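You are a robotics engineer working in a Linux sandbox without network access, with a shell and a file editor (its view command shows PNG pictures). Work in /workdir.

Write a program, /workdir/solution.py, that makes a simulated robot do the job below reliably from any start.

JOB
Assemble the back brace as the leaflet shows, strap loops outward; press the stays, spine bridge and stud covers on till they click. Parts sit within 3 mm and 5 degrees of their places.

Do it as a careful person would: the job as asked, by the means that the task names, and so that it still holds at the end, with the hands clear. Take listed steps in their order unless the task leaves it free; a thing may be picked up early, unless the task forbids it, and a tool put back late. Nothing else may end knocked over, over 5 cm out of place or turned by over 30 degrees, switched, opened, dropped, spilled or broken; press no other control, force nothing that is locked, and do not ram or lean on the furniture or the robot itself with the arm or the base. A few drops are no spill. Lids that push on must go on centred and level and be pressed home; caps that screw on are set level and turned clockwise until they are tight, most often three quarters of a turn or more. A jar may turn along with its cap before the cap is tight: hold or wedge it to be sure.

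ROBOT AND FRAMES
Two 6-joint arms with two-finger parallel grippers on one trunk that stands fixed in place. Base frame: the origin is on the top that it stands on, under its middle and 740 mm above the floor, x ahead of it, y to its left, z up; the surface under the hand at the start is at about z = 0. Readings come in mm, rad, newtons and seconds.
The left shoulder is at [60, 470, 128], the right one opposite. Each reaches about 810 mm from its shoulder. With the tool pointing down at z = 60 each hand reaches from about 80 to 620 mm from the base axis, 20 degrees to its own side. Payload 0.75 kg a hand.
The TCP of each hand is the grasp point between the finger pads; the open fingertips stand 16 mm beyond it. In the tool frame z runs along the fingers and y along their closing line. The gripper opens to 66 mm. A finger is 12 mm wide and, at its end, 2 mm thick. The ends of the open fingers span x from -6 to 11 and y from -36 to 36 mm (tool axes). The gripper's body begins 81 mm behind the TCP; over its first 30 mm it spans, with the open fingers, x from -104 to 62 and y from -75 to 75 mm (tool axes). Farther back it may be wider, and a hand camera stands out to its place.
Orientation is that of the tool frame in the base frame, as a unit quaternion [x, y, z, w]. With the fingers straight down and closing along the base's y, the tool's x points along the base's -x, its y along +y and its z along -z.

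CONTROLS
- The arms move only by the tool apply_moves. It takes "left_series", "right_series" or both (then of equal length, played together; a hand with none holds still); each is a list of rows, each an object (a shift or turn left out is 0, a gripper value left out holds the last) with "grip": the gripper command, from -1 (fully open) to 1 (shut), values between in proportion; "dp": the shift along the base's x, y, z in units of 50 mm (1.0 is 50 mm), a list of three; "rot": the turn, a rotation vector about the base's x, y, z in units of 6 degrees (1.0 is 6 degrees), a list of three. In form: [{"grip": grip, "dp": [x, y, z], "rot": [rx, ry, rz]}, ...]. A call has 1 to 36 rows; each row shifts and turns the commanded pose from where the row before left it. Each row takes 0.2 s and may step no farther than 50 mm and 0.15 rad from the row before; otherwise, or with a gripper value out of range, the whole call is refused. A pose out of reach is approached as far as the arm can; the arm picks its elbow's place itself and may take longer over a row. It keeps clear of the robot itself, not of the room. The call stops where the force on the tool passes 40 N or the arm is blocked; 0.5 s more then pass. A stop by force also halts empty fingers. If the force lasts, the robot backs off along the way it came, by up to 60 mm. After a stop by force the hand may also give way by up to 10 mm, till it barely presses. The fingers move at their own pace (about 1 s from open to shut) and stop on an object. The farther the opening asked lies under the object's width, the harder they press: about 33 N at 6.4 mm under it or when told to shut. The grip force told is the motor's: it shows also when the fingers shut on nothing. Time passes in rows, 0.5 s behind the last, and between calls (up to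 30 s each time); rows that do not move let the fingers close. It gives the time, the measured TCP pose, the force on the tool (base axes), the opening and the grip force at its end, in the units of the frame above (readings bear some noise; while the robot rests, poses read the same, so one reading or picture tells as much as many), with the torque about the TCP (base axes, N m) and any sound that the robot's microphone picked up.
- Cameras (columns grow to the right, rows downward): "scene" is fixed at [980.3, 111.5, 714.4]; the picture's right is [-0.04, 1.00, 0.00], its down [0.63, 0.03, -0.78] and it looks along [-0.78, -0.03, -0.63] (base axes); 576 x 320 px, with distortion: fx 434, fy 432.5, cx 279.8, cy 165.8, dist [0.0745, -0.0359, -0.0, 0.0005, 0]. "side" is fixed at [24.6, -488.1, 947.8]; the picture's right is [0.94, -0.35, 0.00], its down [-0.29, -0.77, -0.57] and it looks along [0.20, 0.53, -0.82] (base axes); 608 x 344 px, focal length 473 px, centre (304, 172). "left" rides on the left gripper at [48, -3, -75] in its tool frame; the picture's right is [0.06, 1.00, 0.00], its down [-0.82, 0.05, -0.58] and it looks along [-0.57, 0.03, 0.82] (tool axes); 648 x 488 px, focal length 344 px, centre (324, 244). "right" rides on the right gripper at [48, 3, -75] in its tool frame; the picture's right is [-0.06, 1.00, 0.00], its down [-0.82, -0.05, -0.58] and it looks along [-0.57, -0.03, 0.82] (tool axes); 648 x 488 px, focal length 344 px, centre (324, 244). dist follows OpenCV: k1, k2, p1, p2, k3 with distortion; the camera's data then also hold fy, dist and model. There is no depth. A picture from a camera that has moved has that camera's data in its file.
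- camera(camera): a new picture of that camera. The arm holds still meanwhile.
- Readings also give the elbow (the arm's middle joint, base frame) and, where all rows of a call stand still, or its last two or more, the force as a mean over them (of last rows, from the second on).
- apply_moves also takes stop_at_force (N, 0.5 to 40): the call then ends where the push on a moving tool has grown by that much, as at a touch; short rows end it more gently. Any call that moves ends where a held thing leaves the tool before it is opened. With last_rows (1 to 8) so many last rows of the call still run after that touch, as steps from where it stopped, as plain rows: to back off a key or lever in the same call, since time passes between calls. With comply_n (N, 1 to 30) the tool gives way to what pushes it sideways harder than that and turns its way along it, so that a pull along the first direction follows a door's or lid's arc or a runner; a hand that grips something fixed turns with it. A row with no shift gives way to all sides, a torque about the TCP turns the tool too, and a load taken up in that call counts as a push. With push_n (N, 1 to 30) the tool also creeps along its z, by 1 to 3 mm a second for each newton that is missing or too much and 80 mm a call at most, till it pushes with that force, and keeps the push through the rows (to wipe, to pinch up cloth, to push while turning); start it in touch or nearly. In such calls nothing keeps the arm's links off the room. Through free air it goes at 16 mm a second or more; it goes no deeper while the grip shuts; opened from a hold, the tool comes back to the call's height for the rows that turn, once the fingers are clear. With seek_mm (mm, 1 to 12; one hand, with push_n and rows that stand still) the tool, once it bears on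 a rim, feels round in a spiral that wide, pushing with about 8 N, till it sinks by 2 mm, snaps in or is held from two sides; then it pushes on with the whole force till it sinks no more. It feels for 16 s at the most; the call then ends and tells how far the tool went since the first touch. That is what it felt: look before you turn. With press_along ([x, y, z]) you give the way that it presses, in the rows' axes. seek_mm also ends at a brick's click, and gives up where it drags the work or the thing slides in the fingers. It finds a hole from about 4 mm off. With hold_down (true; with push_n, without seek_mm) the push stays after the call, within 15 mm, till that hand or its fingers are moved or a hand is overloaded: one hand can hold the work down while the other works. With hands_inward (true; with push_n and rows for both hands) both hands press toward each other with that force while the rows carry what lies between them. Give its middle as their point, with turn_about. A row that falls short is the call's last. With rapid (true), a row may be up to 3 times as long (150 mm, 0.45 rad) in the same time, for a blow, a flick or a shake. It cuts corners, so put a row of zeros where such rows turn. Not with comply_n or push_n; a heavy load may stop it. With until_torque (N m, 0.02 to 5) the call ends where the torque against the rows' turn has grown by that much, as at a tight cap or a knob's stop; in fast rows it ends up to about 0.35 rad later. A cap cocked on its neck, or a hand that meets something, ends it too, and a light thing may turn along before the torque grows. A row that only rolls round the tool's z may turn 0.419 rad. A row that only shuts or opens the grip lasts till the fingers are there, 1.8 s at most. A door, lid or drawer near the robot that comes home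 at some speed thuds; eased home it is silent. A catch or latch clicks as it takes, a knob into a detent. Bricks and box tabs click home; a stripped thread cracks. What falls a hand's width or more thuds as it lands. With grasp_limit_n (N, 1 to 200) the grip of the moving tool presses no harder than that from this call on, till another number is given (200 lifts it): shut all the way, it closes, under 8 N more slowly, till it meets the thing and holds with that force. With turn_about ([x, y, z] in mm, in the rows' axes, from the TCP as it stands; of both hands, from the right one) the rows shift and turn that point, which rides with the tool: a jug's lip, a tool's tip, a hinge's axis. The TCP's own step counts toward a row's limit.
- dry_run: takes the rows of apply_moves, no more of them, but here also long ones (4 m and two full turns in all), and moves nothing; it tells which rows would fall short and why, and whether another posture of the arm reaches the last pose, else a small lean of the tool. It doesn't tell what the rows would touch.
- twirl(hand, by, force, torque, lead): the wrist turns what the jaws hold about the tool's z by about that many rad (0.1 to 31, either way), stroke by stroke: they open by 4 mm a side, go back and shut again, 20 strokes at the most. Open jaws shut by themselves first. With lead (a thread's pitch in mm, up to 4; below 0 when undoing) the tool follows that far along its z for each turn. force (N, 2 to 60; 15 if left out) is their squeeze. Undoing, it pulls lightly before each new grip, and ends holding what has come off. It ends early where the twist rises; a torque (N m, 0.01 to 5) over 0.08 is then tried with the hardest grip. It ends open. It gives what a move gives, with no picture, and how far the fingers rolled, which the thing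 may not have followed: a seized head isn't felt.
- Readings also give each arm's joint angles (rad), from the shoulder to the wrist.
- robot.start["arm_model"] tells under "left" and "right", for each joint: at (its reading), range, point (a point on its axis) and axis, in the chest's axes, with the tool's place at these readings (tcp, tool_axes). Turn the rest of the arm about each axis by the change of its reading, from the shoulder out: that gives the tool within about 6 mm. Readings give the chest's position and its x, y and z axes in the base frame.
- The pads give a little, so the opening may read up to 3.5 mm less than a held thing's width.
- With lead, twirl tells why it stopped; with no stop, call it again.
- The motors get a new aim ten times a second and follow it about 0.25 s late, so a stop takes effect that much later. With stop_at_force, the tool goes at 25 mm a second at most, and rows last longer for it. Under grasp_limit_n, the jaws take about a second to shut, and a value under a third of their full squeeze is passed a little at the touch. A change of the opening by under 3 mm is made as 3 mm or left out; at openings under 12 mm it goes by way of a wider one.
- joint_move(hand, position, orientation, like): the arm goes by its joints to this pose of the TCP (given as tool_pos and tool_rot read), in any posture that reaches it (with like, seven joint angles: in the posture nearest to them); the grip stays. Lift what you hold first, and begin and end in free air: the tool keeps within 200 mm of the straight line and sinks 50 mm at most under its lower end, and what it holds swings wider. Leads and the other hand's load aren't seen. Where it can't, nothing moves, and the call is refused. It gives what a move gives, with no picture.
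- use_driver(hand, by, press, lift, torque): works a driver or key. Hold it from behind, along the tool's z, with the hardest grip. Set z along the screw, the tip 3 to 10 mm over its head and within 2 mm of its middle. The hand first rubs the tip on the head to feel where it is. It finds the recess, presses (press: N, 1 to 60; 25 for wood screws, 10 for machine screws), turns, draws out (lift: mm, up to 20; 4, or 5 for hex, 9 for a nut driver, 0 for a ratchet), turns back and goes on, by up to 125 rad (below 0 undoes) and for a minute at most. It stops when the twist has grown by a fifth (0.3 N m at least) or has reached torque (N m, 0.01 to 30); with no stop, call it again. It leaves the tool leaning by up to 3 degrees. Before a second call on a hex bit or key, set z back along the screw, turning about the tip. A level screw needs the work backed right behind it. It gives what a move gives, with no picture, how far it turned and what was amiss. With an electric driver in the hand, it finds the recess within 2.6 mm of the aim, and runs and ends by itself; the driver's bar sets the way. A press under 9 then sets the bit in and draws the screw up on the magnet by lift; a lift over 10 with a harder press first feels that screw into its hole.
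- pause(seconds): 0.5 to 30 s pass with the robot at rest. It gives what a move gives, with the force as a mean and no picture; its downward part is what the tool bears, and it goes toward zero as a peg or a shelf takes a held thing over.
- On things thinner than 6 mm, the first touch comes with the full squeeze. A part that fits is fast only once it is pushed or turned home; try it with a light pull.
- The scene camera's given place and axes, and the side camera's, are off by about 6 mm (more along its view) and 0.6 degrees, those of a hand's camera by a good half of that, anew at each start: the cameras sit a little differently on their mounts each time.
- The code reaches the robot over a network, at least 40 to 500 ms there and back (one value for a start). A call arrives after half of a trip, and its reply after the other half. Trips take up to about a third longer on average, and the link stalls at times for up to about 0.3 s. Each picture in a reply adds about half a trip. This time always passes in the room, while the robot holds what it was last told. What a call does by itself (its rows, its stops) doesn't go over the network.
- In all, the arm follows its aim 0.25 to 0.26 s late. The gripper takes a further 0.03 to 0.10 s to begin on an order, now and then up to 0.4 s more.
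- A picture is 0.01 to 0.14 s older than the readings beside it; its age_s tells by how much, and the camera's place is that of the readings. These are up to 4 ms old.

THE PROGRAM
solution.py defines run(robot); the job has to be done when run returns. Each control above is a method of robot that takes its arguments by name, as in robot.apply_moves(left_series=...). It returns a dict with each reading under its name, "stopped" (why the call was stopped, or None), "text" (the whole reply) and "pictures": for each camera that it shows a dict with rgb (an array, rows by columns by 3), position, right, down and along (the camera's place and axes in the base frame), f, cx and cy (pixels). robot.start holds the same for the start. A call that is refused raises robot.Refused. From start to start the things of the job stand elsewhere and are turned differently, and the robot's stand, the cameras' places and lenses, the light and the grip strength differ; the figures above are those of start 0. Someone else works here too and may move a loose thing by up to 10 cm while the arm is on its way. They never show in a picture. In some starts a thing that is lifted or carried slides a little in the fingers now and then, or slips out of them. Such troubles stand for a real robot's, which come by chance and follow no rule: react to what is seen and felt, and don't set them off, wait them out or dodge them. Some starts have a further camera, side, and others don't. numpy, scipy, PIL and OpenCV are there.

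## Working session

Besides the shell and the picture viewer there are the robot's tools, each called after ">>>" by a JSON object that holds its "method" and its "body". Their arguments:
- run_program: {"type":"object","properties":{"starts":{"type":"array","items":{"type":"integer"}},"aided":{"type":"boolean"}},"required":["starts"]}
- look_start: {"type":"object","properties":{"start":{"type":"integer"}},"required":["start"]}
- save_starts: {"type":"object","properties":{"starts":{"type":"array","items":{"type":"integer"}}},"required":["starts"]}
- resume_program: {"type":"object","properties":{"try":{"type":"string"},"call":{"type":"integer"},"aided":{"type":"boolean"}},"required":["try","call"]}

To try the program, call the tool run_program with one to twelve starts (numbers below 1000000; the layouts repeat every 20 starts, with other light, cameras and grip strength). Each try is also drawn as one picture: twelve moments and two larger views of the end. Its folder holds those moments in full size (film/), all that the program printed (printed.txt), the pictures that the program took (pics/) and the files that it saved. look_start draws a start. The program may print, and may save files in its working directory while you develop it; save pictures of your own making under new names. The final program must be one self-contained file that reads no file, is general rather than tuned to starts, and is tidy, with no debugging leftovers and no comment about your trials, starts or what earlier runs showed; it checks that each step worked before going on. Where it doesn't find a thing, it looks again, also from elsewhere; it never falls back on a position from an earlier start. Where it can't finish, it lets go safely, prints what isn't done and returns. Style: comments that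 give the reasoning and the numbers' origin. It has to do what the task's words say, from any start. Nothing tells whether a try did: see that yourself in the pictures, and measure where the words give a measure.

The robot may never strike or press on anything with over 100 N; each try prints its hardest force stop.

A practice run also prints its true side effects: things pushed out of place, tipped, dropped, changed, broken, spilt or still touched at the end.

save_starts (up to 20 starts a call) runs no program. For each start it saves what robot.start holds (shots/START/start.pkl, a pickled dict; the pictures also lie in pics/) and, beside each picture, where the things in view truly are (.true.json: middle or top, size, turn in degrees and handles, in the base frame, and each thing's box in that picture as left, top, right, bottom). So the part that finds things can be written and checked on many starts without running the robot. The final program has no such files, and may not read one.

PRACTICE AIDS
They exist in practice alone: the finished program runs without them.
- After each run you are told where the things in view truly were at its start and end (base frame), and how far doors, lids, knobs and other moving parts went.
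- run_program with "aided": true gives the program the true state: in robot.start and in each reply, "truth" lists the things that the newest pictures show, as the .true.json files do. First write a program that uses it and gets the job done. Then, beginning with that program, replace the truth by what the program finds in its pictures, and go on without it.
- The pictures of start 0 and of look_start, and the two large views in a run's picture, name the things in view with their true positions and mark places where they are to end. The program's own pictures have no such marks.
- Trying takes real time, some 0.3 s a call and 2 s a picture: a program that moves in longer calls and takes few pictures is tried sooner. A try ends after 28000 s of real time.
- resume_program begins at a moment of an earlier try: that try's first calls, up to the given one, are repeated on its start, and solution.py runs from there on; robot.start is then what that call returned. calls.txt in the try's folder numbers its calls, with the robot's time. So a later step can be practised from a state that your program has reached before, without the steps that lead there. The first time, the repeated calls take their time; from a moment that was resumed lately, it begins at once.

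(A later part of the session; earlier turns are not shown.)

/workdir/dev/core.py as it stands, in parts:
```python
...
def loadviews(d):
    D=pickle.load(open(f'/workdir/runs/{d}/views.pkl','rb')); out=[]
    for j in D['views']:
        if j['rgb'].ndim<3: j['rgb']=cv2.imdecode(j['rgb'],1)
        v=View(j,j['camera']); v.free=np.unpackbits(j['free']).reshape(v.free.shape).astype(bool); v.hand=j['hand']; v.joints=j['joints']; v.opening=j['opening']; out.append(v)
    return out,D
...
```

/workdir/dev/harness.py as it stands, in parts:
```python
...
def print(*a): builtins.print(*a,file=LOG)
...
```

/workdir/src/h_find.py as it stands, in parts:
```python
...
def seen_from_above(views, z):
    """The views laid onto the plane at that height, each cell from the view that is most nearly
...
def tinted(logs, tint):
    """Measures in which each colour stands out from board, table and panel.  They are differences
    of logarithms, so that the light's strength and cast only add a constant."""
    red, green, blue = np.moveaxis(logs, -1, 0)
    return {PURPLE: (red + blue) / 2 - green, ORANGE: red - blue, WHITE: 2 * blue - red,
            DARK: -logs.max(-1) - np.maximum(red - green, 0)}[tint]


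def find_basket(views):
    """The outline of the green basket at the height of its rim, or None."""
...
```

```bash
cd /workdir && cat src/j_job.py; cat dev/harness.py dev/core.py dev/ed.py
```

```text
# ----------------------------------------------------------------------------------------------
# The job.
# ----------------------------------------------------------------------------------------------

ORIGIN = np.eye(4)
HOVER = 70.0  # fingertips' height for a close look; the studs reach 39 mm
# Where to aim on the next try if a part has come down on top of its guide.  The guides take in
# misses of about 1.3 mm, and the arm's scatter alone makes a second try at the middle worthwhile.
RETRIES = [(0, 0), (0, 0), (1.2, 0), (-1.2, 0), (0, 1.2), (0, -1.2), (0, 0)]


class Job:
    def __init__(self, robot):
        self.robot = robot
        self.arms = [Arm(robot, hand) for hand in ("left", "right")]
        self.random = np.random.default_rng(1)
        self.ground = stamped(np.zeros(MAP_CELLS, np.float32), [(JIG, ORIGIN), (PANEL, ORIGIN)])
        self.tall = np.zeros(MAP_CELLS, np.float32)
        self.panel = ORIGIN  # it has up to a millimetre of play in its jig
        self.loose, self.fitted = [], {}  # fitted: the part for each finished step's number
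        self.busy = None  # the arm that is not parked

    # What is where.

    def parts(self, but=None):
        return [part for part in self.loose + list(self.fitted.values()) if part is not but]

    def undone(self):
        return [number for number in range(len(STEPS)) if number not in self.fitted]

    def bodies(self, but=None):
        return [(PANEL, self.panel)] + [part.body for part in self.parts(but)]

    def room(self, but=None):
        return Room(stamped(np.maximum(self.ground, self.tall), [part.body for part in self.parts(but)]))

    def look(self, arm):
        view = arm.look()
        self.debug_view(view)  #DEBUG
        return view

    # Getting about.

    def park(self, arm):
        arm.follow([arm.solve(arm.base @ pose((230, arm.side * 400, 260), leaning(-arm.side * 20 * DEG)))], opening=FULL_OPENING)

    def use(self, arm):
        """Only one hand is over the work at a time."""
        if self.busy not in (None, arm):
            self.withdraw(self.busy)
            self.park(self.busy)
        self.busy = arm

    def overhead(self, arm, T, height):
        """T with the fingertips at least that high, drawn toward the shoulder if the reach demands it."""
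        T = raised(T, max(height - apply(T, TIP)[2], 0))
        inward = unit((apply(arm.stand(), arm.chain.shoulder) - T[:3, 3]) * [1, 1, 0])
        while arm.stretch(T) > WRIST_REACH + 4:
            T = pose(T[:3, 3] + 2 * inward, T[:3, :3])
        return T

    def off_mast(self, arm, T):
        """T, moved ahead till the hand can turn all round without meeting the mast."""
        x, y, _ = apply(inv(arm.stand()), T[:3, 3])
        return pose(X * max(np.sqrt(max(190 ** 2 - y ** 2, 0)) - x, 0)) @ T

    def rise(self, arm, height):
        """The first 20 mm are straight up, out of whatever is round the fingers."""
        now = arm.tool()
        if apply(now, TIP)[2] < height - 3:
            first = arm.straight(self.overhead(arm, now, min(height, apply(now, TIP)[2] + 20)), pitch=7)
            arm.follow(first + [arm.solve(self.overhead(arm, now, height), first[-1])], rest=0, shift=20.0)

    def withdraw(self, arm):
        """Up and away from the mast: from there the hand can go anywhere."""
        self.rise(arm, 150)
        clear = self.overhead(arm, self.off_mast(arm, arm.tool()), 150)
        if np.linalg.norm(gap(clear, arm.tool())[:2]) > 5:
            arm.slide(clear, rest=0)

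    def travel(self, arm, goal, load=np.zeros((0, 3)), opening=None):
        """Takes the hand to the goal on the lowest level on which the way is free, so that a part
        that slips out has not far to fall.  The load is points of that part, in the tool frame."""
        self.use(arm)
        room, now = self.room(), arm.tool()
        points = np.vstack([hand_at(max(arm.opening, opening or 0)), load])
        last = arm.solve(goal, arm.solve(raised(goal, -RUN_IN)) if arm.solve(goal) is None else None)
        for height, detour in itertools.product((55, 80, 125, 180), (False, True)):
            up, over = (self.overhead(arm, T, height) for T in (now, goal))
            path = [arm.solve(up, arm.joints), arm.solve(over, last)]
            if detour:
                path[1:1] = [arm.solve(self.overhead(arm, self.off_mast(arm, T), height), near) for T, near in zip((up, over), path)]
            stations = np.vstack([np.linspace(a, b, int(np.abs(b - a).max() / 0.02) + 2) for a, b in zip(path, path[1:])])
            ends = min(room.margin(apply(T, points), above=10) for T in (up, over))
            if ends and all(room.margin(apply(arm.tool(joints), points), above=10) >= ends for joints in stations):
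                break
        self.debug_say(arm, f"travel {height} {detour}") if height > 55 or detour else None  #DEBUG
        self.rise(arm, height)
        lower = gap(over, goal)[2] > 2
        arm.follow(path[1:], opening=opening, rest=1 if lower else 2)
        if lower:
            arm.slide(goal, rest=2)

    # Calibrating and surveying.

    def sight_panel(self, view):
        fit, camera = view.arm.sight(view)
        if fit.seen > 50 and fit.support > 0.7:
            view.arm.learn(view, fit, camera)

    def telling_view(self, arm, like):
        """Of 60 poses from which the camera sees the panel, the one that tells most about the arm."""
        options = []
        for _ in range(5000):
            yaw, pitch, roll, x, y, distance = self.random.uniform((-170, -20, -25, -50, -20, 160), (60, 35, 25, 30, 80, 260))
            axes = leaning(arm.side * yaw * DEG, pitch * DEG) @ rot(X * roll * DEG)
            # The middle of the strip that the fingers leave free lies 14 degrees off the tool's axis.
            eye = np.array([x, arm.side * y, PANEL_TOP]) - axes @ unit([-0.25, 0, 1]) * distance
            tool = pose(eye - axes @ arm.finger_mount[:3, 3], axes)
            joints = arm.solve(tool) if tool[2, 3] > 95 and -190 < tool[0, 3] < 20 else None
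            if joints is not None:
                camera, rates = arm.camera(joints)
                pixels = Edges(like, PANEL, ORIGIN, camera=camera).rates(camera[:3, 3])[:, :6]
                information = pixels.T @ pixels
                information = np.linalg.solve(np.eye(6) + information @ arm.UNEXPLAINED, information)
                gain = np.linalg.slogdet(np.eye(6) + information @ rates @ arm.covariance @ rates.T)[1]
                options.append((gain * (len(pixels) > 150), joints))
            if len(options) == 60:
                break
        return max(options, key=lambda option: option[0])[1]

    def calibrate(self, arm):
        """Finds the panel, and learns the arm's errors from six more views of it."""
        self.use(arm)
        for x, y, yaw in ((340, 100, 55), (300, 170, 90), (340, 170, 20), (240, 100, 40), (320, 300, 90)):
            arm.follow([arm.solve(pose((x, arm.side * y, 215), leaning(-arm.side * yaw * DEG, 5 * DEG)))], rest=2)
            view = self.look(arm)
            found = find_panel(view)
            if found:
                break
        else:
            raise Trouble("the panel is not to be seen")
        panel = view.camera @ inv(found[1])
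        arm.base = inv(level(*panel[:2, 3], 0, yaw_of(panel)))
        arm.learn(view, *found)
        for _ in range(6):
            arm.follow([self.telling_view(arm, view)], rest=2)
            view = self.look(arm)
            self.sight_panel(view)

    def sweep(self, arm, variation=np.zeros(2)):
        """Five views that cover the arm's half of the table; each shows a strip 145 mm wide."""
        self.use(arm)
        self.withdraw(arm)
        views = []
        for y, z, pitch in ((110, 205, 8), (190, 235, 0), (300, 235, 0), (410, 235, 0), (520, 235, 0)):
            spot = np.array([295, y, z]) + np.r_[variation, 0]
            tool = arm.base @ pose(spot * [1, arm.side, 1], leaning(-arm.side * 90 * DEG, pitch * DEG))
            arm.follow([arm.solve(tool)], opening=FULL_OPENING, rest=2)
            views.append(self.look(arm))
            self.debug_mark(survey=True)  #DEBUG
        return views

    def take_stock(self, views):
        """Finds everything afresh, beginning where it was last seen or was meant to go."""
        shoulders = [arm.chain.shoulder for arm in self.arms]
        self.tall = tall_things(self.arms[0].stand(), shoulders, find_basket(views))

        def refit(part, *sigmas):
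            spot = part.pose[:3, 3]
            return Fit(nearest(views, spot), part.kind.shape, part.pose, doubt(part.pose, sigmas), around(self.parts(part), spot))

        doubted = [number for number, part in self.fitted.items()
                   if not part.kind.clicks and not refit(part, 0.7, 0.7, 0.3, 0.3, 0.3, 0.5).good]
        wanted = [STEPS[number][0] for number in self.undone() + doubted]
        fits = [(part.kind, refit(part, 2, 2, 0.5, 0.5, 0.5, 2)) for part in self.loose]
        self.loose = []
        for kind, place in (STEPS[number] for number in self.undone()[:1]):
            fits.insert(0, (kind, refit(Part(kind, self.panel @ place), 4, 1.5, kind.entry / 4, 1, 2, 1.5)))
        for kind, fit in fits:
            if fit.good and kind in wanted and not mistaken(Part(kind, fit.pose), self.parts()):
                self.loose.append(Part(kind, fit.pose))
                wanted.remove(kind)
        self.loose += find_parts(views, wanted, stamped(self.ground, self.bodies()[1:]), self.tall > 60, self.parts())
        # A fitted part may merely lie in shadow.  It has come off only if one too many lies about.
        for number in doubted:
            kind = STEPS[number][0]
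            if sum(part.kind is kind for part in self.loose) > sum(STEPS[other][0] is kind for other in self.undone()):
                del self.fitted[number]
        self.debug_stock()  #DEBUG

    def survey(self):
        """Looks the table over again, each time from somewhat different places."""
        variation = self.random.uniform((-40, 0), (30, 50))
        self.take_stock([view for arm in sorted(self.arms, key=lambda arm: arm is not self.busy) for view in self.sweep(arm, variation)])

    # Taking a part.

    def approach(self, arm, part, tool, opening, shift=2.0):
        """Hovers over a part and looks at it, since it may have been moved.  The tool's pose is given
        for where the part was last seen, and returned for where it is now."""
        height = max(HOVER - apply(tool, TIP)[2], RUN_IN)
        # Drawn back along its own axis, a leaning hand keeps the part in the picture.
        hover = self.overhead(arm, tool @ pose(Z * height / min(tool[2, 2], -0.7)), HOVER)
        wide = self.room().margin(apply(hover, hand_at(FULL_OPENING)), above=10) == Room.MARGINS[-1]
        self.travel(arm, hover, opening=FULL_OPENING if wide else opening)
        view, others = self.look(arm), self.bodies(part)
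        fit = fit_lying([view], part.kind, *part.pose[:2, 3], yaw_of(part.pose), stamped(self.ground, others[1:]),
                        others, shift, shift * 0.75, part.pose)
        self.debug_fit("lying", part.pose, fit, view)  #DEBUG
        if not fit.good:
            raise Trouble(f"the {part.kind.name} is no longer where it was")
        tool, part.pose = fit.pose @ inv(part.pose) @ tool, fit.pose
        if arm.stretch(raised(tool, RUN_IN)) > WRIST_REACH + 6:
            raise Trouble(f"the {part.kind.name} has got out of reach")
        self.travel(arm, raised(tool, RUN_IN), opening=opening)
        return tool

    def check_width(self, arm, grip, part):
        if not -4 < arm.opening - grip.width < 1:  # the pads give by up to 3.5 mm
            raise Trouble(f"the {part.kind.name} is not between the fingers")

    def pick(self, part, transfer):
        """Returns the part's pose in the tool frame."""
        arm, grip = transfer.arm, transfer.grip
        opening = grip.opening + (5 if transfer.margin == Room.MARGINS[-1] else 0)
        part.pose = transfer.start
        target = self.approach(arm, part, transfer.start @ grip.tool, opening)
        miss = arm.settle(target)
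        self.debug_say(arm, "down", miss)  #DEBUG
        if np.abs(miss).max() > 3:
            raise Trouble(f"the fingers met something on the way down to the {part.kind.name}")
        arm.jaws(0)
        self.debug_say(arm, "shut")  #DEBUG
        self.check_width(arm, grip, part)
        # Shutting brings the part into the middle between the pads, and square with them.
        off = gap(inv(arm.tool()) @ target @ inv(grip.tool), inv(grip.tool))
        return nudged(inv(grip.tool), off * [1, 0, 1, 0, 1, 0])

    def drag(self, part):
        """Draws a part into the open under the fingertips."""
        (arm, touch, alike), shift = plan_drag(self.arms, part, self.room(part))
        self.debug_say(arm, f"drag {touch.label} {shift}")  #DEBUG
        target = self.approach(arm, part, alike @ touch.tool, touch.opening)
        arm.jaws(touch.opening)
        arm.lower(raised(target, -1), touch.toe)
        start, joints = arm.tool(), arm.joints
        for share in np.arange(0, 1.7, 5 / np.linalg.norm(shift)):  # the soft arm trails the farther, the harder it drags
            joints = arm.solve(pose(shift * share) @ start, joints)
            arm.push(joints, 8)
            went = gap(arm.tool(), start)[:3] * [1, 1, 0]
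            self.debug_say(arm, "dragged", went)  #DEBUG
            if went @ shift > shift @ shift:
                break
        arm.relax()
        part.pose = pose(went) @ part.pose
        self.approach(arm, part, pose(went) @ target, touch.opening, shift=6.0)

    # Putting it on.

    def see_held(self, view, part, held):
        """The part's pose in the tool frame.  The pads fix it sideways; between them it may have slid
        or swung.  Of a stay just one end shows, which is too little to follow a large slide by; such
        a stay misses its pocket and is picked up anew."""
        tool = view.arm.tool(view.joints)
        sigmas = (0.7, 0.15, 0.6, 0.4, 1, 0.3) if part.kind.tint == WHITE else (3, 0.25, 3, 0.7, 5, 0.6)
        lever = shifting(tool[:3, 3], (tool @ held)[:3, 3])
        fit = Fit([view], part.kind.shape, tool @ held, lever @ doubt(tool, sigmas, apply(tool, TIP)) @ lever.T)
        self.debug_fit("held", tool @ held, fit, view)  #DEBUG
        return inv(tool) @ fit.pose if fit.good else held

    def see_place(self, view, kind, place, held):
        """How what carries a place is shifted: the carrier under a pulley, else the panel."""
        fit = Fit([view], PANEL, self.panel, doubt(self.panel, (0.8, 0.8, 0.2, 0.05, 0.05, 0.3)), self.bodies()[1:] + [held])
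        self.debug_fit("panel", self.panel, fit, view, False)  #DEBUG
        if fit.seen > 30 and fit.support > 0.7:
            self.panel = level(*fit.pose[:2, 3], 0, yaw_of(fit.pose))
        if kind is not PULLEY:
            return self.panel
        number = next(n for n, (other, T) in enumerate(STEPS) if other is CARRIER and T[1, 3] == place[1, 3])
        carrier, seat = self.fitted[number], self.panel @ STEPS[number][1]
        fit = Fit([view], CARRIER.shape, seat, doubt(seat, (0.6, 0.6, 0.2, 0.2, 0.1, 0.5)), self.bodies(carrier) + [held])
        self.debug_fit("carrier", seat, fit, view, False)  #DEBUG
        carrier.pose = level(*fit.pose[:2, 3], seat[2, 3], yaw_of(fit.pose)) if fit.good else seat
        return carrier.pose @ inv(STEPS[number][1])

    def let_go(self, arm, grip):
        arm.relax()
        arm.jaws(grip.opening)
        self.rise(arm, HOVER)

    def put(self, part, transfer, held, final):
        """Lowers the part onto its guide, or onto a free spot, and lets go of it there."""
        arm, grip, kind = transfer.arm, transfer.grip, part.kind
        entry, end = kind.entry if final else 0, transfer.end
        self.travel(arm, raised(end @ inv(held), entry + RUN_IN), apply(held, kind.shape.hull))
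        self.forget_clicks()
        for retry in RETRIES if final else RETRIES[:2]:
            self.check_width(arm, grip, part)
            view = self.look(arm)
            held = self.see_held(view, part, held)
            if final:
                end = self.see_place(view, kind, transfer.end, (kind.shape, arm.tool() @ held)) @ transfer.end
            target = end @ pose((*retry, 0)) @ inv(held)
            if arm.stretch(raised(target, entry + RUN_IN)) > WRIST_REACH + 6 or tilt_of(held @ grip.tool) > 15 * DEG:
                raise Trouble(f"the {kind.name} has slid too far in the fingers")
            # The fingertips stop short of the ground if the part sits higher in them than planned.
            stop = max(grip.drop + (apply(grip.tool, grip.toe) - apply(inv(held), grip.toe))[2], 0) if grip.drop else 0
            height = arm.lower(target, held[:3, 3], entry, stop)
            self.debug_say(arm, f"lowered {height:.1f}")  #DEBUG
            if height < max(entry / 2, stop + 2):
                part.pose = end
                return self.let_go(arm, grip)
            arm.slide(raised(target, entry + RUN_IN), rest=2, shift=12.0)
        raise Trouble(f"the {kind.name} would not go on")

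    def carry(self, part, transfer, final):
        """A part that is still in the hand when something goes wrong is laid back where it was."""
        arm, grip = transfer.arm, transfer.grip
        held = self.pick(part, transfer)
        self.loose.remove(part)
        try:
            self.put(part, transfer, held, final)
        except Trouble:
            if 3 < arm.opening < grip.opening - 2:
                self.travel(arm, raised(part.pose @ inv(held), RUN_IN), apply(held, part.kind.shape.hull))
                arm.lower(part.pose @ inv(held), stop=grip.drop and 1)
                self.let_go(arm, grip)
            raise
        finally:
            self.loose.append(part)

    def check_seated(self, arm, part, place):
        """Looks whether the part sits at its place; one that has yet to click stands a little proud."""
        arm.jaws(FULL_OPENING)
        view, seat = self.look(arm), self.panel @ place
        fit = Fit([view], part.kind.shape, part.pose, doubt(part.pose, (1, 1, 1.5, 1, 1, 0.7)), self.bodies(part))
        self.debug_fit("seated", part.pose, fit, view)  #DEBUG
        if not fit.good or not self.seated(Part(part.kind, fit.pose), place):
            raise Trouble(f"the {part.kind.name} does not sit at its place")

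    def seated(self, part, place):
        beside, above = part.kind.misfit(part.pose, self.panel @ place)
        # A stay rides on its pocket's wall when it is 2.5 mm out; what is on a pin cannot be so far out.
        return beside < (2.5 if part.kind.tint == WHITE else 3.5) and above < (5 if part.kind.clicks else 3.5)

    def press_home(self, part, tries):
        """Presses on the part's top, harder each time, till it clicks."""
        found = plan_touch(self.arms, part, self.room(), self.varied(touches_for(part.kind), tries))
        if not found:
            raise Trouble(f"the fingers cannot get on top of the {part.kind.name}")
        arm, touch, alike = found
        target = raised(alike @ touch.tool, -1)
        self.travel(arm, raised(target, RUN_IN + 6), opening=touch.opening)
        arm.jaws(touch.opening)
        height = arm.lower(target, touch.toe, 3, -3)
        self.debug_say(arm, f"touch {arm.hand} {touch.label} {height:.1f}")  #DEBUG
        # Before it clicks a part stands up to 2 mm proud; a stay with one end beside its pocket, 2.7.
        if height < 2.2 + tries / 2 and not self.clicked():
            # The robot breaks off at 40 N, but a quarter of a second late; that is kept for a stiff part.
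            arm.press([12, 16, 20, 24, 27, 30, 32, 34, 34, 35, 35] + [48] * (tries > 0))
        self.debug_say(arm, "pushed", arm.miss(target, touch.toe))  #DEBUG
        arm.relax()
        self.rise(arm, HOVER)
        if not self.clicked():
            raise Trouble(f"the {part.kind.name} did not click")

    def forget_clicks(self):
        for arm in self.arms:
            arm.clicks = 0

    def clicked(self):
        return any(arm.clicks for arm in self.arms)

    def varied(self, grips, tries):
        """What went wrong once is tried in another way."""
        for grip in grips:
            grip.cost += self.random.uniform(0, 2 * tries)
        return grips

    def fit_part(self, number, tries):
        kind, place = STEPS[number]
        # Parts from the left go to the places on the left, which come first.
        part = max((part for part in self.loose if part.kind is kind), default=None,
                   key=lambda part: (kind.misfit(part.pose, place)[0] < 15, part.pose[1, 3]))
        if part is None:
            raise Trouble(f"no {kind.name} is to be seen")
        grips = self.varied(grips_for(kind), tries)
        for _ in range(4):
            if self.seated(part, place):
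                break
            transfer, final = plan(self.arms, part, place, self.room(part), grips)
            self.debug_plan(number, part, transfer, final)  #DEBUG
            if transfer is None:
                self.drag(part)
                continue
            self.carry(part, transfer, final)
            if final:
                self.check_seated(transfer.arm, part, place)
        else:
            raise Trouble(f"the {kind.name} could not be brought to its place")
        if kind.clicks:
            part.pose = self.panel @ place
            if not self.clicked():  # a soft catch takes as the part is set down
                self.press_home(part, tries)
            self.forget_clicks()
        self.loose.remove(part)
        self.fitted[number] = part

    def begin(self):
        for arm in self.arms:
            self.park(arm)
        views = []
        for arm in self.arms:
            self.calibrate(arm)
            for view in self.sweep(arm):
                self.sight_panel(view)
                views.append(view)
        for view in views:
            view.camera = view.arm.camera(view.joints)[0]
        self.take_stock(views)
        for _ in range(2):  # a part that is not on the map could get in the fingers' way
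            if len(self.loose) < len(STEPS):
                self.survey()

    def step(self, number):
        """Does that step, and first any before it that turn out to have come undone."""
        for tries in range(8):
            try:
                if tries:
                    self.free_hand()
                # The covers will hide the pulleys, so all is looked over once more before they go on.
                if tries or STEPS[number][0] is COVER and STEPS[number - 1][0] is PULLEY:
                    self.survey()
                while number not in self.fitted:
                    self.fit_part(self.undone()[0], tries)
                return
            except Trouble as trouble:
                print(f"Step {number + 1}: {trouble}.")
        raise Trouble(f"step {number + 1} failed eight times")

    def free_hand(self):
        self.busy.relax()
        self.busy.jaws(min(self.busy.opening + RELEASE, FULL_OPENING))

from exp import *
cv2.setNumThreads(1)
import exp,os,time
LOG=open('log.txt','w',buffering=1) if '/runs/' in os.getcwd() else sys.stdout
import builtins,core
def print(*a): builtins.print(*a,file=LOG)
def both(*a): print(*a); builtins.print(*a)
core.print=both
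Job.debug_plan=lambda self,n,p,t,final: print(n,p.kind.name,p.pose[:3,3].round(),t and (t.arm.hand,t.grip.label,round(float(t.cost),1),final))
def dv(self,view):
    KEPT.append(keep(view)); KEPT[-1]['call']=self.robot.n; KEPT[-1]['bodies']=[(p.kind.name,p.pose) for p in self.parts()]; KEPT[-1]['rgb']=cv2.imencode('.png',view.rgb)[1]
    if not self.loose and not self.fitted: KEPT[-1]['view']=view
def dfit(self,what,T,fit,view,picture=True):
    d=inv(T)@fit.pose
    print('  ',what,f'#{len(KEPT)-1}',fit.count,round(fit.support,2),round(fit.weakest,2),pose6(d).round(1),'z %.1f'%fit.pose[2,3])
    KEPT[-1].setdefault('fits',[]).append((what,fit.pose,T))
    if picture: cv2.imwrite(f'fit_{len(KEPT)-1:03d}_{what}.jpg',draw(view,[fit],1.5))
Job.debug_view=dv; Job.debug_fit=dfit
Job.debug_mark=lambda self,**k: KEPT[-1].update(k)
TR=[]; OFFSET=[0]; import resource
Arm.debug_trace=lambda self,m: TR.append(m.round(1).tolist())
def dsay(self,a,t,miss=None):
    print('  ',t,f'@{self.robot.n}','z %.1f'%tip(a)[2],'F',a.force.round(0),'w',a.opening,'' if miss is None else miss.round(1),a.reply['stopped'] or '',a.reply.get('heard') or '',str(TR).replace(' ','') if TR else ''); TR.clear()
Job.debug_say=dsay
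Job.debug_stock=lambda self: print('   stock',len(self.loose),'of',19-len(self.fitted),[(p.kind.name[-5:],*p.pose[:3,3].round().astype(int).tolist(),round(tilt_of(p.pose)/DEG)) for p in self.loose if p.kind in(PULLEY,CAP,COVER) or self.fitted])
import core
NAMES={k:v for k,v in vars(core).items() if isinstance(v,(Kind,Shape))}
Rec.shapes={id(v):(v,k) for k,v in NAMES.items()}
def save(job):
    for j in KEPT:
        if 'view' in j: j['camera']=j.pop('view').camera
    pickle.dump(dict(views=KEPT,offset=OFFSET[0],stands=[a.stand() for a in job.arms]),open('views.pkl','wb'))
def ck(job,name):
    checkpoint(job.robot,name,job)
def load_ck(robot,run,name):
    import glob
    return restore(robot,glob.glob(f'/workdir/runs/{run}/ck_*_{name}.pkl')[0],NAMES)
def drive(robot,resume=None,until=19):
    t=time.process_time(); job=load_ck(Rec(robot),resume[0],f's{resume[1]}') if resume else Job(Rec(robot))
    OFFSET[0]=job.robot.n
    try:
        if not resume: job.begin(); save(job)
        for n in range(resume[1] if resume else 0,until): ck(job,f's{n}'); job.step(n)
        job.withdraw(job.busy); job.park(job.busy)
    finally:
        save(job); both('done',len(job.fitted),'cpu',round(time.process_time()-t),'MB',resource.getrusage(0).ru_maxrss//1024)
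import json
import glob,os
for _f in [os.path.basename(p)[:-3] for p in sorted(glob.glob('/workdir/src/*.py'))]: exec(compile(open(f'/workdir/src/{_f}.py').read(),f'/workdir/src/{_f}.py','exec'))
def loadview(path):
    j=json.load(open(path[:-4]+'.json')); j['rgb']=cv2.imread(path)[:,:,::-1].copy()
    U,_,V=np.linalg.svd(np.array([j['right'],j['down'],j['along']]).T)
    v=View(j,pose(j['position'],U@V)); v.path=path; return v
def draw(view,fits,s=2):
    im=cv2.resize(view.rgb[:,:,::-1],None,fx=s,fy=s,interpolation=cv2.INTER_CUBIC)
    im[~cv2.resize(view.free.astype(np.uint8),None,fx=s,fy=s,interpolation=cv2.INTER_NEAREST).astype(bool),0]+=40
    for f in fits:
        if not f.count: continue
        k=0
        for v,e in f.sets:
            if v is view:
                for p,m in zip(e.pixel,f.miss[k:k+len(e)]):
                    cv2.circle(im,tuple(int(round(a)) for a in((p+0.5)*s-0.5)*16),16,(0,255,0) if abs(m)<0.6 else (255,255,0) if abs(m)<1.2 else (0,0,255),-1,cv2.LINE_AA,4)
            k+=len(e)
    return im
def nominal_mount(h):
    s=1 if h=='left' else -1
    return pose((47.9,-3*s,-74.5),rot(Z*-s*3.45*DEG)@rot(Y*-35*DEG)@np.array([[0,-1,0],[1,0,0],[0,0,1.]]))
def fit_mount(views,h,opening=66.):
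    M=nominal_mount(h); vs=[]
    import copy
    for v in views: u=copy.copy(v); u.camera=np.eye(4); vs.append(u)
    # tool pose in the camera frame
    T=inv(M); A=np.eye(6); t=T[:3,3]; A[:3,3:]=-np.array([[0,-t[2],t[1]],[t[2],0,-t[0]],[-t[1],t[0],0]])
    f=Fit(vs,[(finger_shape(opening),np.eye(4))],T,A@spread(2.2,2.2,4.5,.35,.35,.35)@A.T)
    return inv(f.pose),f
import pickle
def loadviews(d):
    D=pickle.load(open(f'/workdir/runs/{d}/views.pkl','rb')); out=[]
    for j in D['views']:
        if j['rgb'].ndim<3: j['rgb']=cv2.imdecode(j['rgb'],1)
        v=View(j,j['camera']); v.free=np.unpackbits(j['free']).reshape(v.free.shape).astype(bool); v.hand=j['hand']; v.joints=j['joints']; v.opening=j['opening']; out.append(v)
    return out,D
def topdown(views,z,x0=-380,x1=200,y0=-620,y1=620,s=1.0):
    """rows: x from far to near; columns: y from left to right (robot's view)"""
    xs=np.arange(x1,x0,-s); ys=np.arange(y1,y0,-s)
    P=np.stack([*np.meshgrid(xs,ys,indexing='ij'),np.full((len(xs),len(ys)),float(z))],-1)
    best=np.zeros(P.shape[:2]); im=np.zeros(P.shape,np.uint8)
    for v in views:
        px=v.project(P); d=P-v.camera[:3,3]; r=np.linalg.norm(d,axis=-1)
        w=v.shows(px)*(d@v.camera[:3,2]>20)*(-d[...,2]/r)**3
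        c=cv2.remap(v.rgb,px.astype(np.float32),None,cv2.INTER_LINEAR)
        m=w>best; im[m]=c[m]; best[m]=w[m]
    return im[:,:,::-1].copy()
def grid(im,x0,x1,y0,y1,s,step=20):
    for x in range(int(np.ceil(x0/step)*step),int(x1),step):
        r=int(round((x1-x)/s)); im[r,::4]=(255,0,0); cv2.putText(im,str(x),(1,r-2),0,.35,(200,0,0))
    for y in range(int(np.ceil(y0/step)*step)+step,int(y1),step):
        c=int(round((y1-y)/s)); im[::4,c]=(255,0,0); cv2.putText(im,str(y),(c+1,10),0,.35,(200,0,0))
    return im
def sub(path,a,b,n=1):
    path='/workdir/src/'+path+'.py' if '/' not in path else path
    s=open(path).read(); assert a in s,(path,a); open(path,'w').write(s.replace(a,b) if n==0 else s.replace(a,b,n))
def between(path,a,b,new):
    path='/workdir/src/'+path+'.py' if '/' not in path else path
    s=open(path).read(); i=s.index(a); j=s.index(b,i) if b else len(s); open(path,'w').write(s[:i]+new+s[j:])
```

```bash
cd /workdir && cat dev/exp.py dev/rec.py dev/tplan.py dev/tfind.py dev/truth.py; ls runs | tail -15
```

```text
from core import *
from rec import Rec,checkpoint,restore
import models
np.set_printoptions(precision=2,suppress=True,linewidth=200)
KEPT=[]
def keep(v): return dict(rgb=v.rgb,hand=v.arm.hand,joints=v.joints,opening=v.opening,f=v.f,cx=v.centre[0]+.5,cy=v.centre[1]+.5,camera=v.arm.camera(v.joints)[0],free=np.packbits(v.free),tool=v.arm.tool(v.joints))
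def look(a,**extra):
    v=a.look(); KEPT.append(dict(keep(v),**extra)); pickle.dump(dict(views=KEPT),open('views.pkl','wb')); return v
def go(a,T,**k):
    q=a.solve(T)
    if q is None: print('unreachable',a.hand,T[:3,3],a.stretch(T)); q=a.solve(T,a.joints)
    return a.follow([q],**k)
def park(a): go(a,a.base@pose((230,a.side*400,260),leaning(-a.side*20*DEG)))
def grip_pose(x,height,yaw,pitch):
    R=leaning(yaw,pitch); return pose(np.array([x,0,height+4.9*abs(np.sin(pitch))])-R@TIP,R)
def tip(a): return apply(a.tool(),TIP)
def say(a,t): print(t,tip(a),'F',a.force.round(1),'w',a.opening,a.reply[a.hand+'_grip_force'],a.reply['stopped'] or '',[ (k,v) for k,v in a.reply.items() if 'sound' in k or 'hear' in k])
def jaws(a,w,**k): 
    a.asked_opening=w; a.note(a.robot.apply_moves(**{a.hand+'_series':[{'grip':1-2*w/66}]},**k))
def pose6(T): return np.r_[T[:3,3],rotvec(T[:3,:3])/DEG]
import pickle, numpy as np
from scipy.spatial.transform import Rotation as Rot
class Rec:
    """records every call (without pixels) to log.pkl"""
    def __init__(s,robot):
        s._r=robot; s.start=robot.start; s.Refused=robot.Refused; s._f=open('log.pkl','wb'); s.n=0
        s._put('start',{},robot.start)
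    def _put(s,name,kw,r):
        r=dict(r); r['pictures']={c:{k:v for k,v in p.items() if k!='rgb'} for c,p in r.get('pictures',{}).items()}
        pickle.dump((name,kw,r),s._f); s._f.flush()
    def __getattr__(s,name):
        f=getattr(s._r,name)
        def call(**kw):
            s.n+=1
            r=f(**kw); s._put(name,kw,r); return r
        return call
def load(d):
    out=[]; f=open(d+'/log.pkl','rb')
    while True:
        try: out.append(pickle.load(f))
        except (EOFError,pickle.UnpicklingError): return out
DOWN=np.array([[-1.,0,0],[0,1,0],[0,0,-1]])
def ori(yaw=0,pitch=0,roll=0):
    return Rot.from_euler('ZYX',[yaw,-pitch,roll],degrees=True).as_matrix()@DOWN
class Simple:
    def __init__(s,robot):
        s.robot=Rec(robot); s.r=robot.start
        s.cmd={h:s.pose(h) for h in('left','right')}; s.yaw={'left':[0,0,0],'right':[0,0,0]}
    def pose(s,h): return np.array(s.r[h+'_tool_pos']),Rot.from_quat(s.r[h+'_tool_rot']).as_matrix()
    def go(s,h,p,ypr=None,grip=None,step=30,**kw):
        p0,R0=s.cmd[h]; y0=np.array(s.yaw[h],float); y1=y0 if ypr is None else np.array(ypr,float)
        d=np.array(p)-p0
        n=int(max(1,np.ceil(np.linalg.norm(d)/step),np.ceil(np.linalg.norm(y1-y0)/7)))
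        rows=[]
        for i in range(n):
            R=ori(*(y0+(y1-y0)*(i+1)/n)); w=Rot.from_matrix(R@R0.T).as_rotvec(); R0=R
            rows.append({'dp':list(d/n/50),'rot':list(w/np.radians(6))})
            if grip is not None: rows[-1]['grip']=grip
        s.r=s.robot.apply_moves(**{h+'_series':rows},**kw); s.cmd[h]=(np.array(p,float),R0); s.yaw[h]=y1
        if s.r['stopped']: print('STOP',s.r['stopped'])
        return s.r
    def grip(s,h,g):
        s.r=s.robot.apply_moves(**{h+'_series':[{'grip':g}]}); return s.r
    def pic(s,h): return s.robot.camera(camera=h)['pictures'][h]
class _P(pickle.Pickler):
    def persistent_id(s,o):
        if isinstance(o,Rec): return 'robot'
        if o is Rec.shapes.get(id(o),(None,))[0] and o is not None: return Rec.shapes[id(o)][1]
Rec.shapes={}
def checkpoint(robot,name,state):
    import gzip
    with gzip.open(f'ck_{robot.n:04d}_{name}.pkl','wb',1) as f: _P(f).dump(state)
def restore(robot,path,names={}):
    class U(pickle.Unpickler):
        def persistent_load(s,p): return robot if p=='robot' else names[p]
    robot.n=int(path.split('ck_')[1][:4])
    import gzip
    return U(gzip.open(path,'rb')).load()
import sys,time; sys.path.insert(0,'/workdir/dev')
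from exp import *
import truth
class Fake:
    def __init__(s,st): s.start=st
    def joint_move(s,**k): return s.start
    def camera(s,camera): return s.start
KN={'long stay':LONG_STAY,'short stay':SHORT_STAY,'pulley carrier':CARRIER,'lace pulley':PULLEY,'pulley cover':COVER,'stud cover':CAP}
ground=stamped(np.zeros(MAP_CELLS,np.float32),[(JIG,np.eye(4)),(PANEL,np.eye(4))])
for n in map(int,sys.argv[1:]):
    st=pickle.load(open(f'/workdir/shots/{n}/start.pkl','rb')); py,T=truth.truth(n)
    arms=[Arm(Fake(st),h) for h in('left','right')]
    for a in arms: a.base=inv(level(380,py,0))
    parts=[Part(BRIDGE,level(-155,0,17,np.pi/2))]
    for t in T:
        k=KN[t['name']]; yaw=(t['yaw']-90)*DEG; w=t['w']-(rot(Z*yaw)@[0,8,0] if k is CARRIER else 0)
        P=resting(k,w[0],w[1],yaw,ground)
        if t['tilt']>20: P=pose(w-rot(-Y*t['tilt']*DEG)@[0,0,4],rot(-Y*t['tilt']*DEG))
        elif abs(tilt_of(P)/DEG-t['tilt'])>1.5: print('tilt?',t['name'],tilt_of(P)/DEG,t['tilt'])
        parts.append(Part(k,P))
    tall=np.maximum(ground,tall_things(arms[0].base,[(60,470,0),(60,-470,0)],rectangle(-175,170,-700,-405)))
    loose=list(parts); out=[]; t0=time.time()
    for k,place in STEPS:
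        c=sorted([p for p in loose if p.kind is k],key=lambda p:-p.pose[1,3])
        if not c: continue
        part=c[0]; loose.remove(part); s=k.name.split()[-1][:3]+':'
        for leg in range(3):
            room=Room(stamped(tall,[p.body for p in parts if p is not part]))
            tr,final=plan(arms,part,place,room)
            if tr is None: s+='NONE%s'%part.pose[:2,3].round(); part.pose=place; break
            s+=tr.arm.hand[0]+'(%d,%g,%d)%.0f'%(tr.grip.label[0],tr.grip.label[1],tr.grip.label[3],tr.cost); part.pose=tr.end
            if final: break
            s+='>%d,%d>'%tuple(tr.end[:2,3])
        out.append(s)
    print(n,py,round(time.time()-t0),' '.join(out))
import sys,time; sys.path.insert(0,'/workdir/dev')
from exp import *
import truth,io,contextlib,core
core.self_debug=lambda k,p,s,f: print('   ',k.name,p[:2],round(float(s),2),f.count,round(f.support,2),round(f.weakest,2),f.pose[:3,3].round(),round(tilt_of(f.pose)/DEG))
for d in sys.argv[1:]:
    vs,D=loadviews(d); vs=[v for v,j in zip(vs,D['views']) if j.get('survey')][:10] or vs[8:12]+vs[20:24]; t=time.time()
    basket=find_basket(vs); print(d,'basket',None if basket is None else basket[:,1].max())
    tall=tall_things(D['stands'][0],[(60,470,0),(60,-470,0)],basket)
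    ground=stamped(np.zeros(MAP_CELLS,np.float32),[(JIG,np.eye(4)),(PANEL,np.eye(4))])
    buf=io.StringIO()
    with contextlib.redirect_stdout(buf if len(sys.argv)>2 else sys.stdout): parts=find_parts(vs,[k for k,_ in STEPS],ground,tall>60,[])
    print(len(parts),'parts',len(buf.getvalue().splitlines()),'tries',round(time.time()-t,1),'s')
    py,T=truth.truth(int(d.split('start')[1])); err=[]
    for t in T:
        c=[apply(p.pose,[0,8 if p.kind is CARRIER else 0,7 if p.kind is CARRIER else p.kind.size[2]/2]) for p in parts]; i=np.argmin([np.linalg.norm(x-t['w']) for x in c]); e=c[i]-t['w']; err.append(e)
        if np.abs(e).max()>1.5 or parts[i].kind.name[-4:]!=t['name'][-4:] or abs(tilt_of(parts[i].pose)/DEG-t['tilt'])>3: print('  BAD',t['name'],t['w'],t['tilt'],parts[i].kind.name,e,round(tilt_of(parts[i].pose)/DEG))
    print('  mean',np.mean(err,0),'sd',np.std(err,0))
import json,glob
import numpy as np
def truth(n):
    T={}
    for f in glob.glob(f'/workdir/shots/{n%20}/pics/*.true.json'):
        for t in json.load(open(f))['things']: T[(t['name'],tuple(t['centre']))]=t
    py=max(k[1][1] for k in T if k[0]=='pulley carrier')-167
    for t in T.values(): t['w']=np.array(t['centre'])-[380,py,0]
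    return py,list(T.values())
if __name__=='__main__':
  for n in range(20):
    py,T=truth(n)
    print(n,py,[(t['name'][-5:],*t['w'].astype(int).tolist(),int(t['yaw']),t['tilt']) for t in T if t['tilt'] or t['name'] in('pulley cover','pulley carrier') and t['w'][1]<0 and not (t['w'][0]==25 and t['w'][2]==24)])
018_start0
019_start0
020_start0
021_start0
022_start0
023_start1
023_start10
023_start3
023_start5
024_start1
024_start11
024_start14
024_start17
024_start3
024_start5
```

View /workdir/start0/pics/000_scene.png

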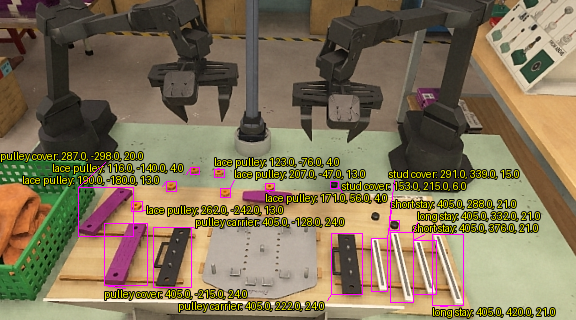

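```bash
cd /workdir && ls runs/*/views.pkl | tr '\n' ' '; cat > /tmp/b.py <<'E'
import sys; sys.path.insert(0,'/workdir/dev')
from exp import *
ims=[]
for d in sys.argv[1:]:
    vs,D=loadviews(d); vs=[v for v,j in zip(vs,D['views']) if j.get('survey')][:10] or vs[8:12]+vs[20:24]
    points, logs, src = seen_from_above(vs, BASKET_HEIGHT)
    im=np.clip(np.exp(logs)-8,0,255).astype(np.uint8)[:,:,::-1].copy()
    b=find_basket(vs)
    green=(tinted(logs,PURPLE)<-0.45)
    im2=im.copy(); im2[green]=(0,255,255)
    if b is not None:
        for i in (im,im2): cv2.polylines(i,[np.rint((b-MAP_CORNER)/CELL)[:,::-1].astype(np.int32)],True,(0,0,255))
        print(d,b.min(0),b.max(0))
    ims.append(np.vstack([im[100:,:220],im2[100:,:220]]))
cv2.imwrite('/tmp/b.png',cv2.resize(np.hstack(ims),None,fx=1.5,fy=1.5))
E
python /tmp/b.py 024_start14 022_start0 023_start10 2>&1 | tail
```

```text
runs/014_start0/views.pkl runs/015_start0/views.pkl runs/015_start12/views.pkl runs/015_start13/views.pkl runs/015_start6/views.pkl runs/017_start0/views.pkl runs/018_start0/views.pkl runs/019_start0/views.pkl runs/022_start0/views.pkl runs/023_start1/views.pkl runs/023_start10/views.pkl runs/023_start3/views.pkl runs/023_start5/views.pkl runs/024_start14/views.pkl 024_start14 [-168. -622.] [ 104. -408.]
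022_start0 [-168. -612.] [ 120. -408.]
023_start10 [-166. -634.] [ 124. -406.]
```

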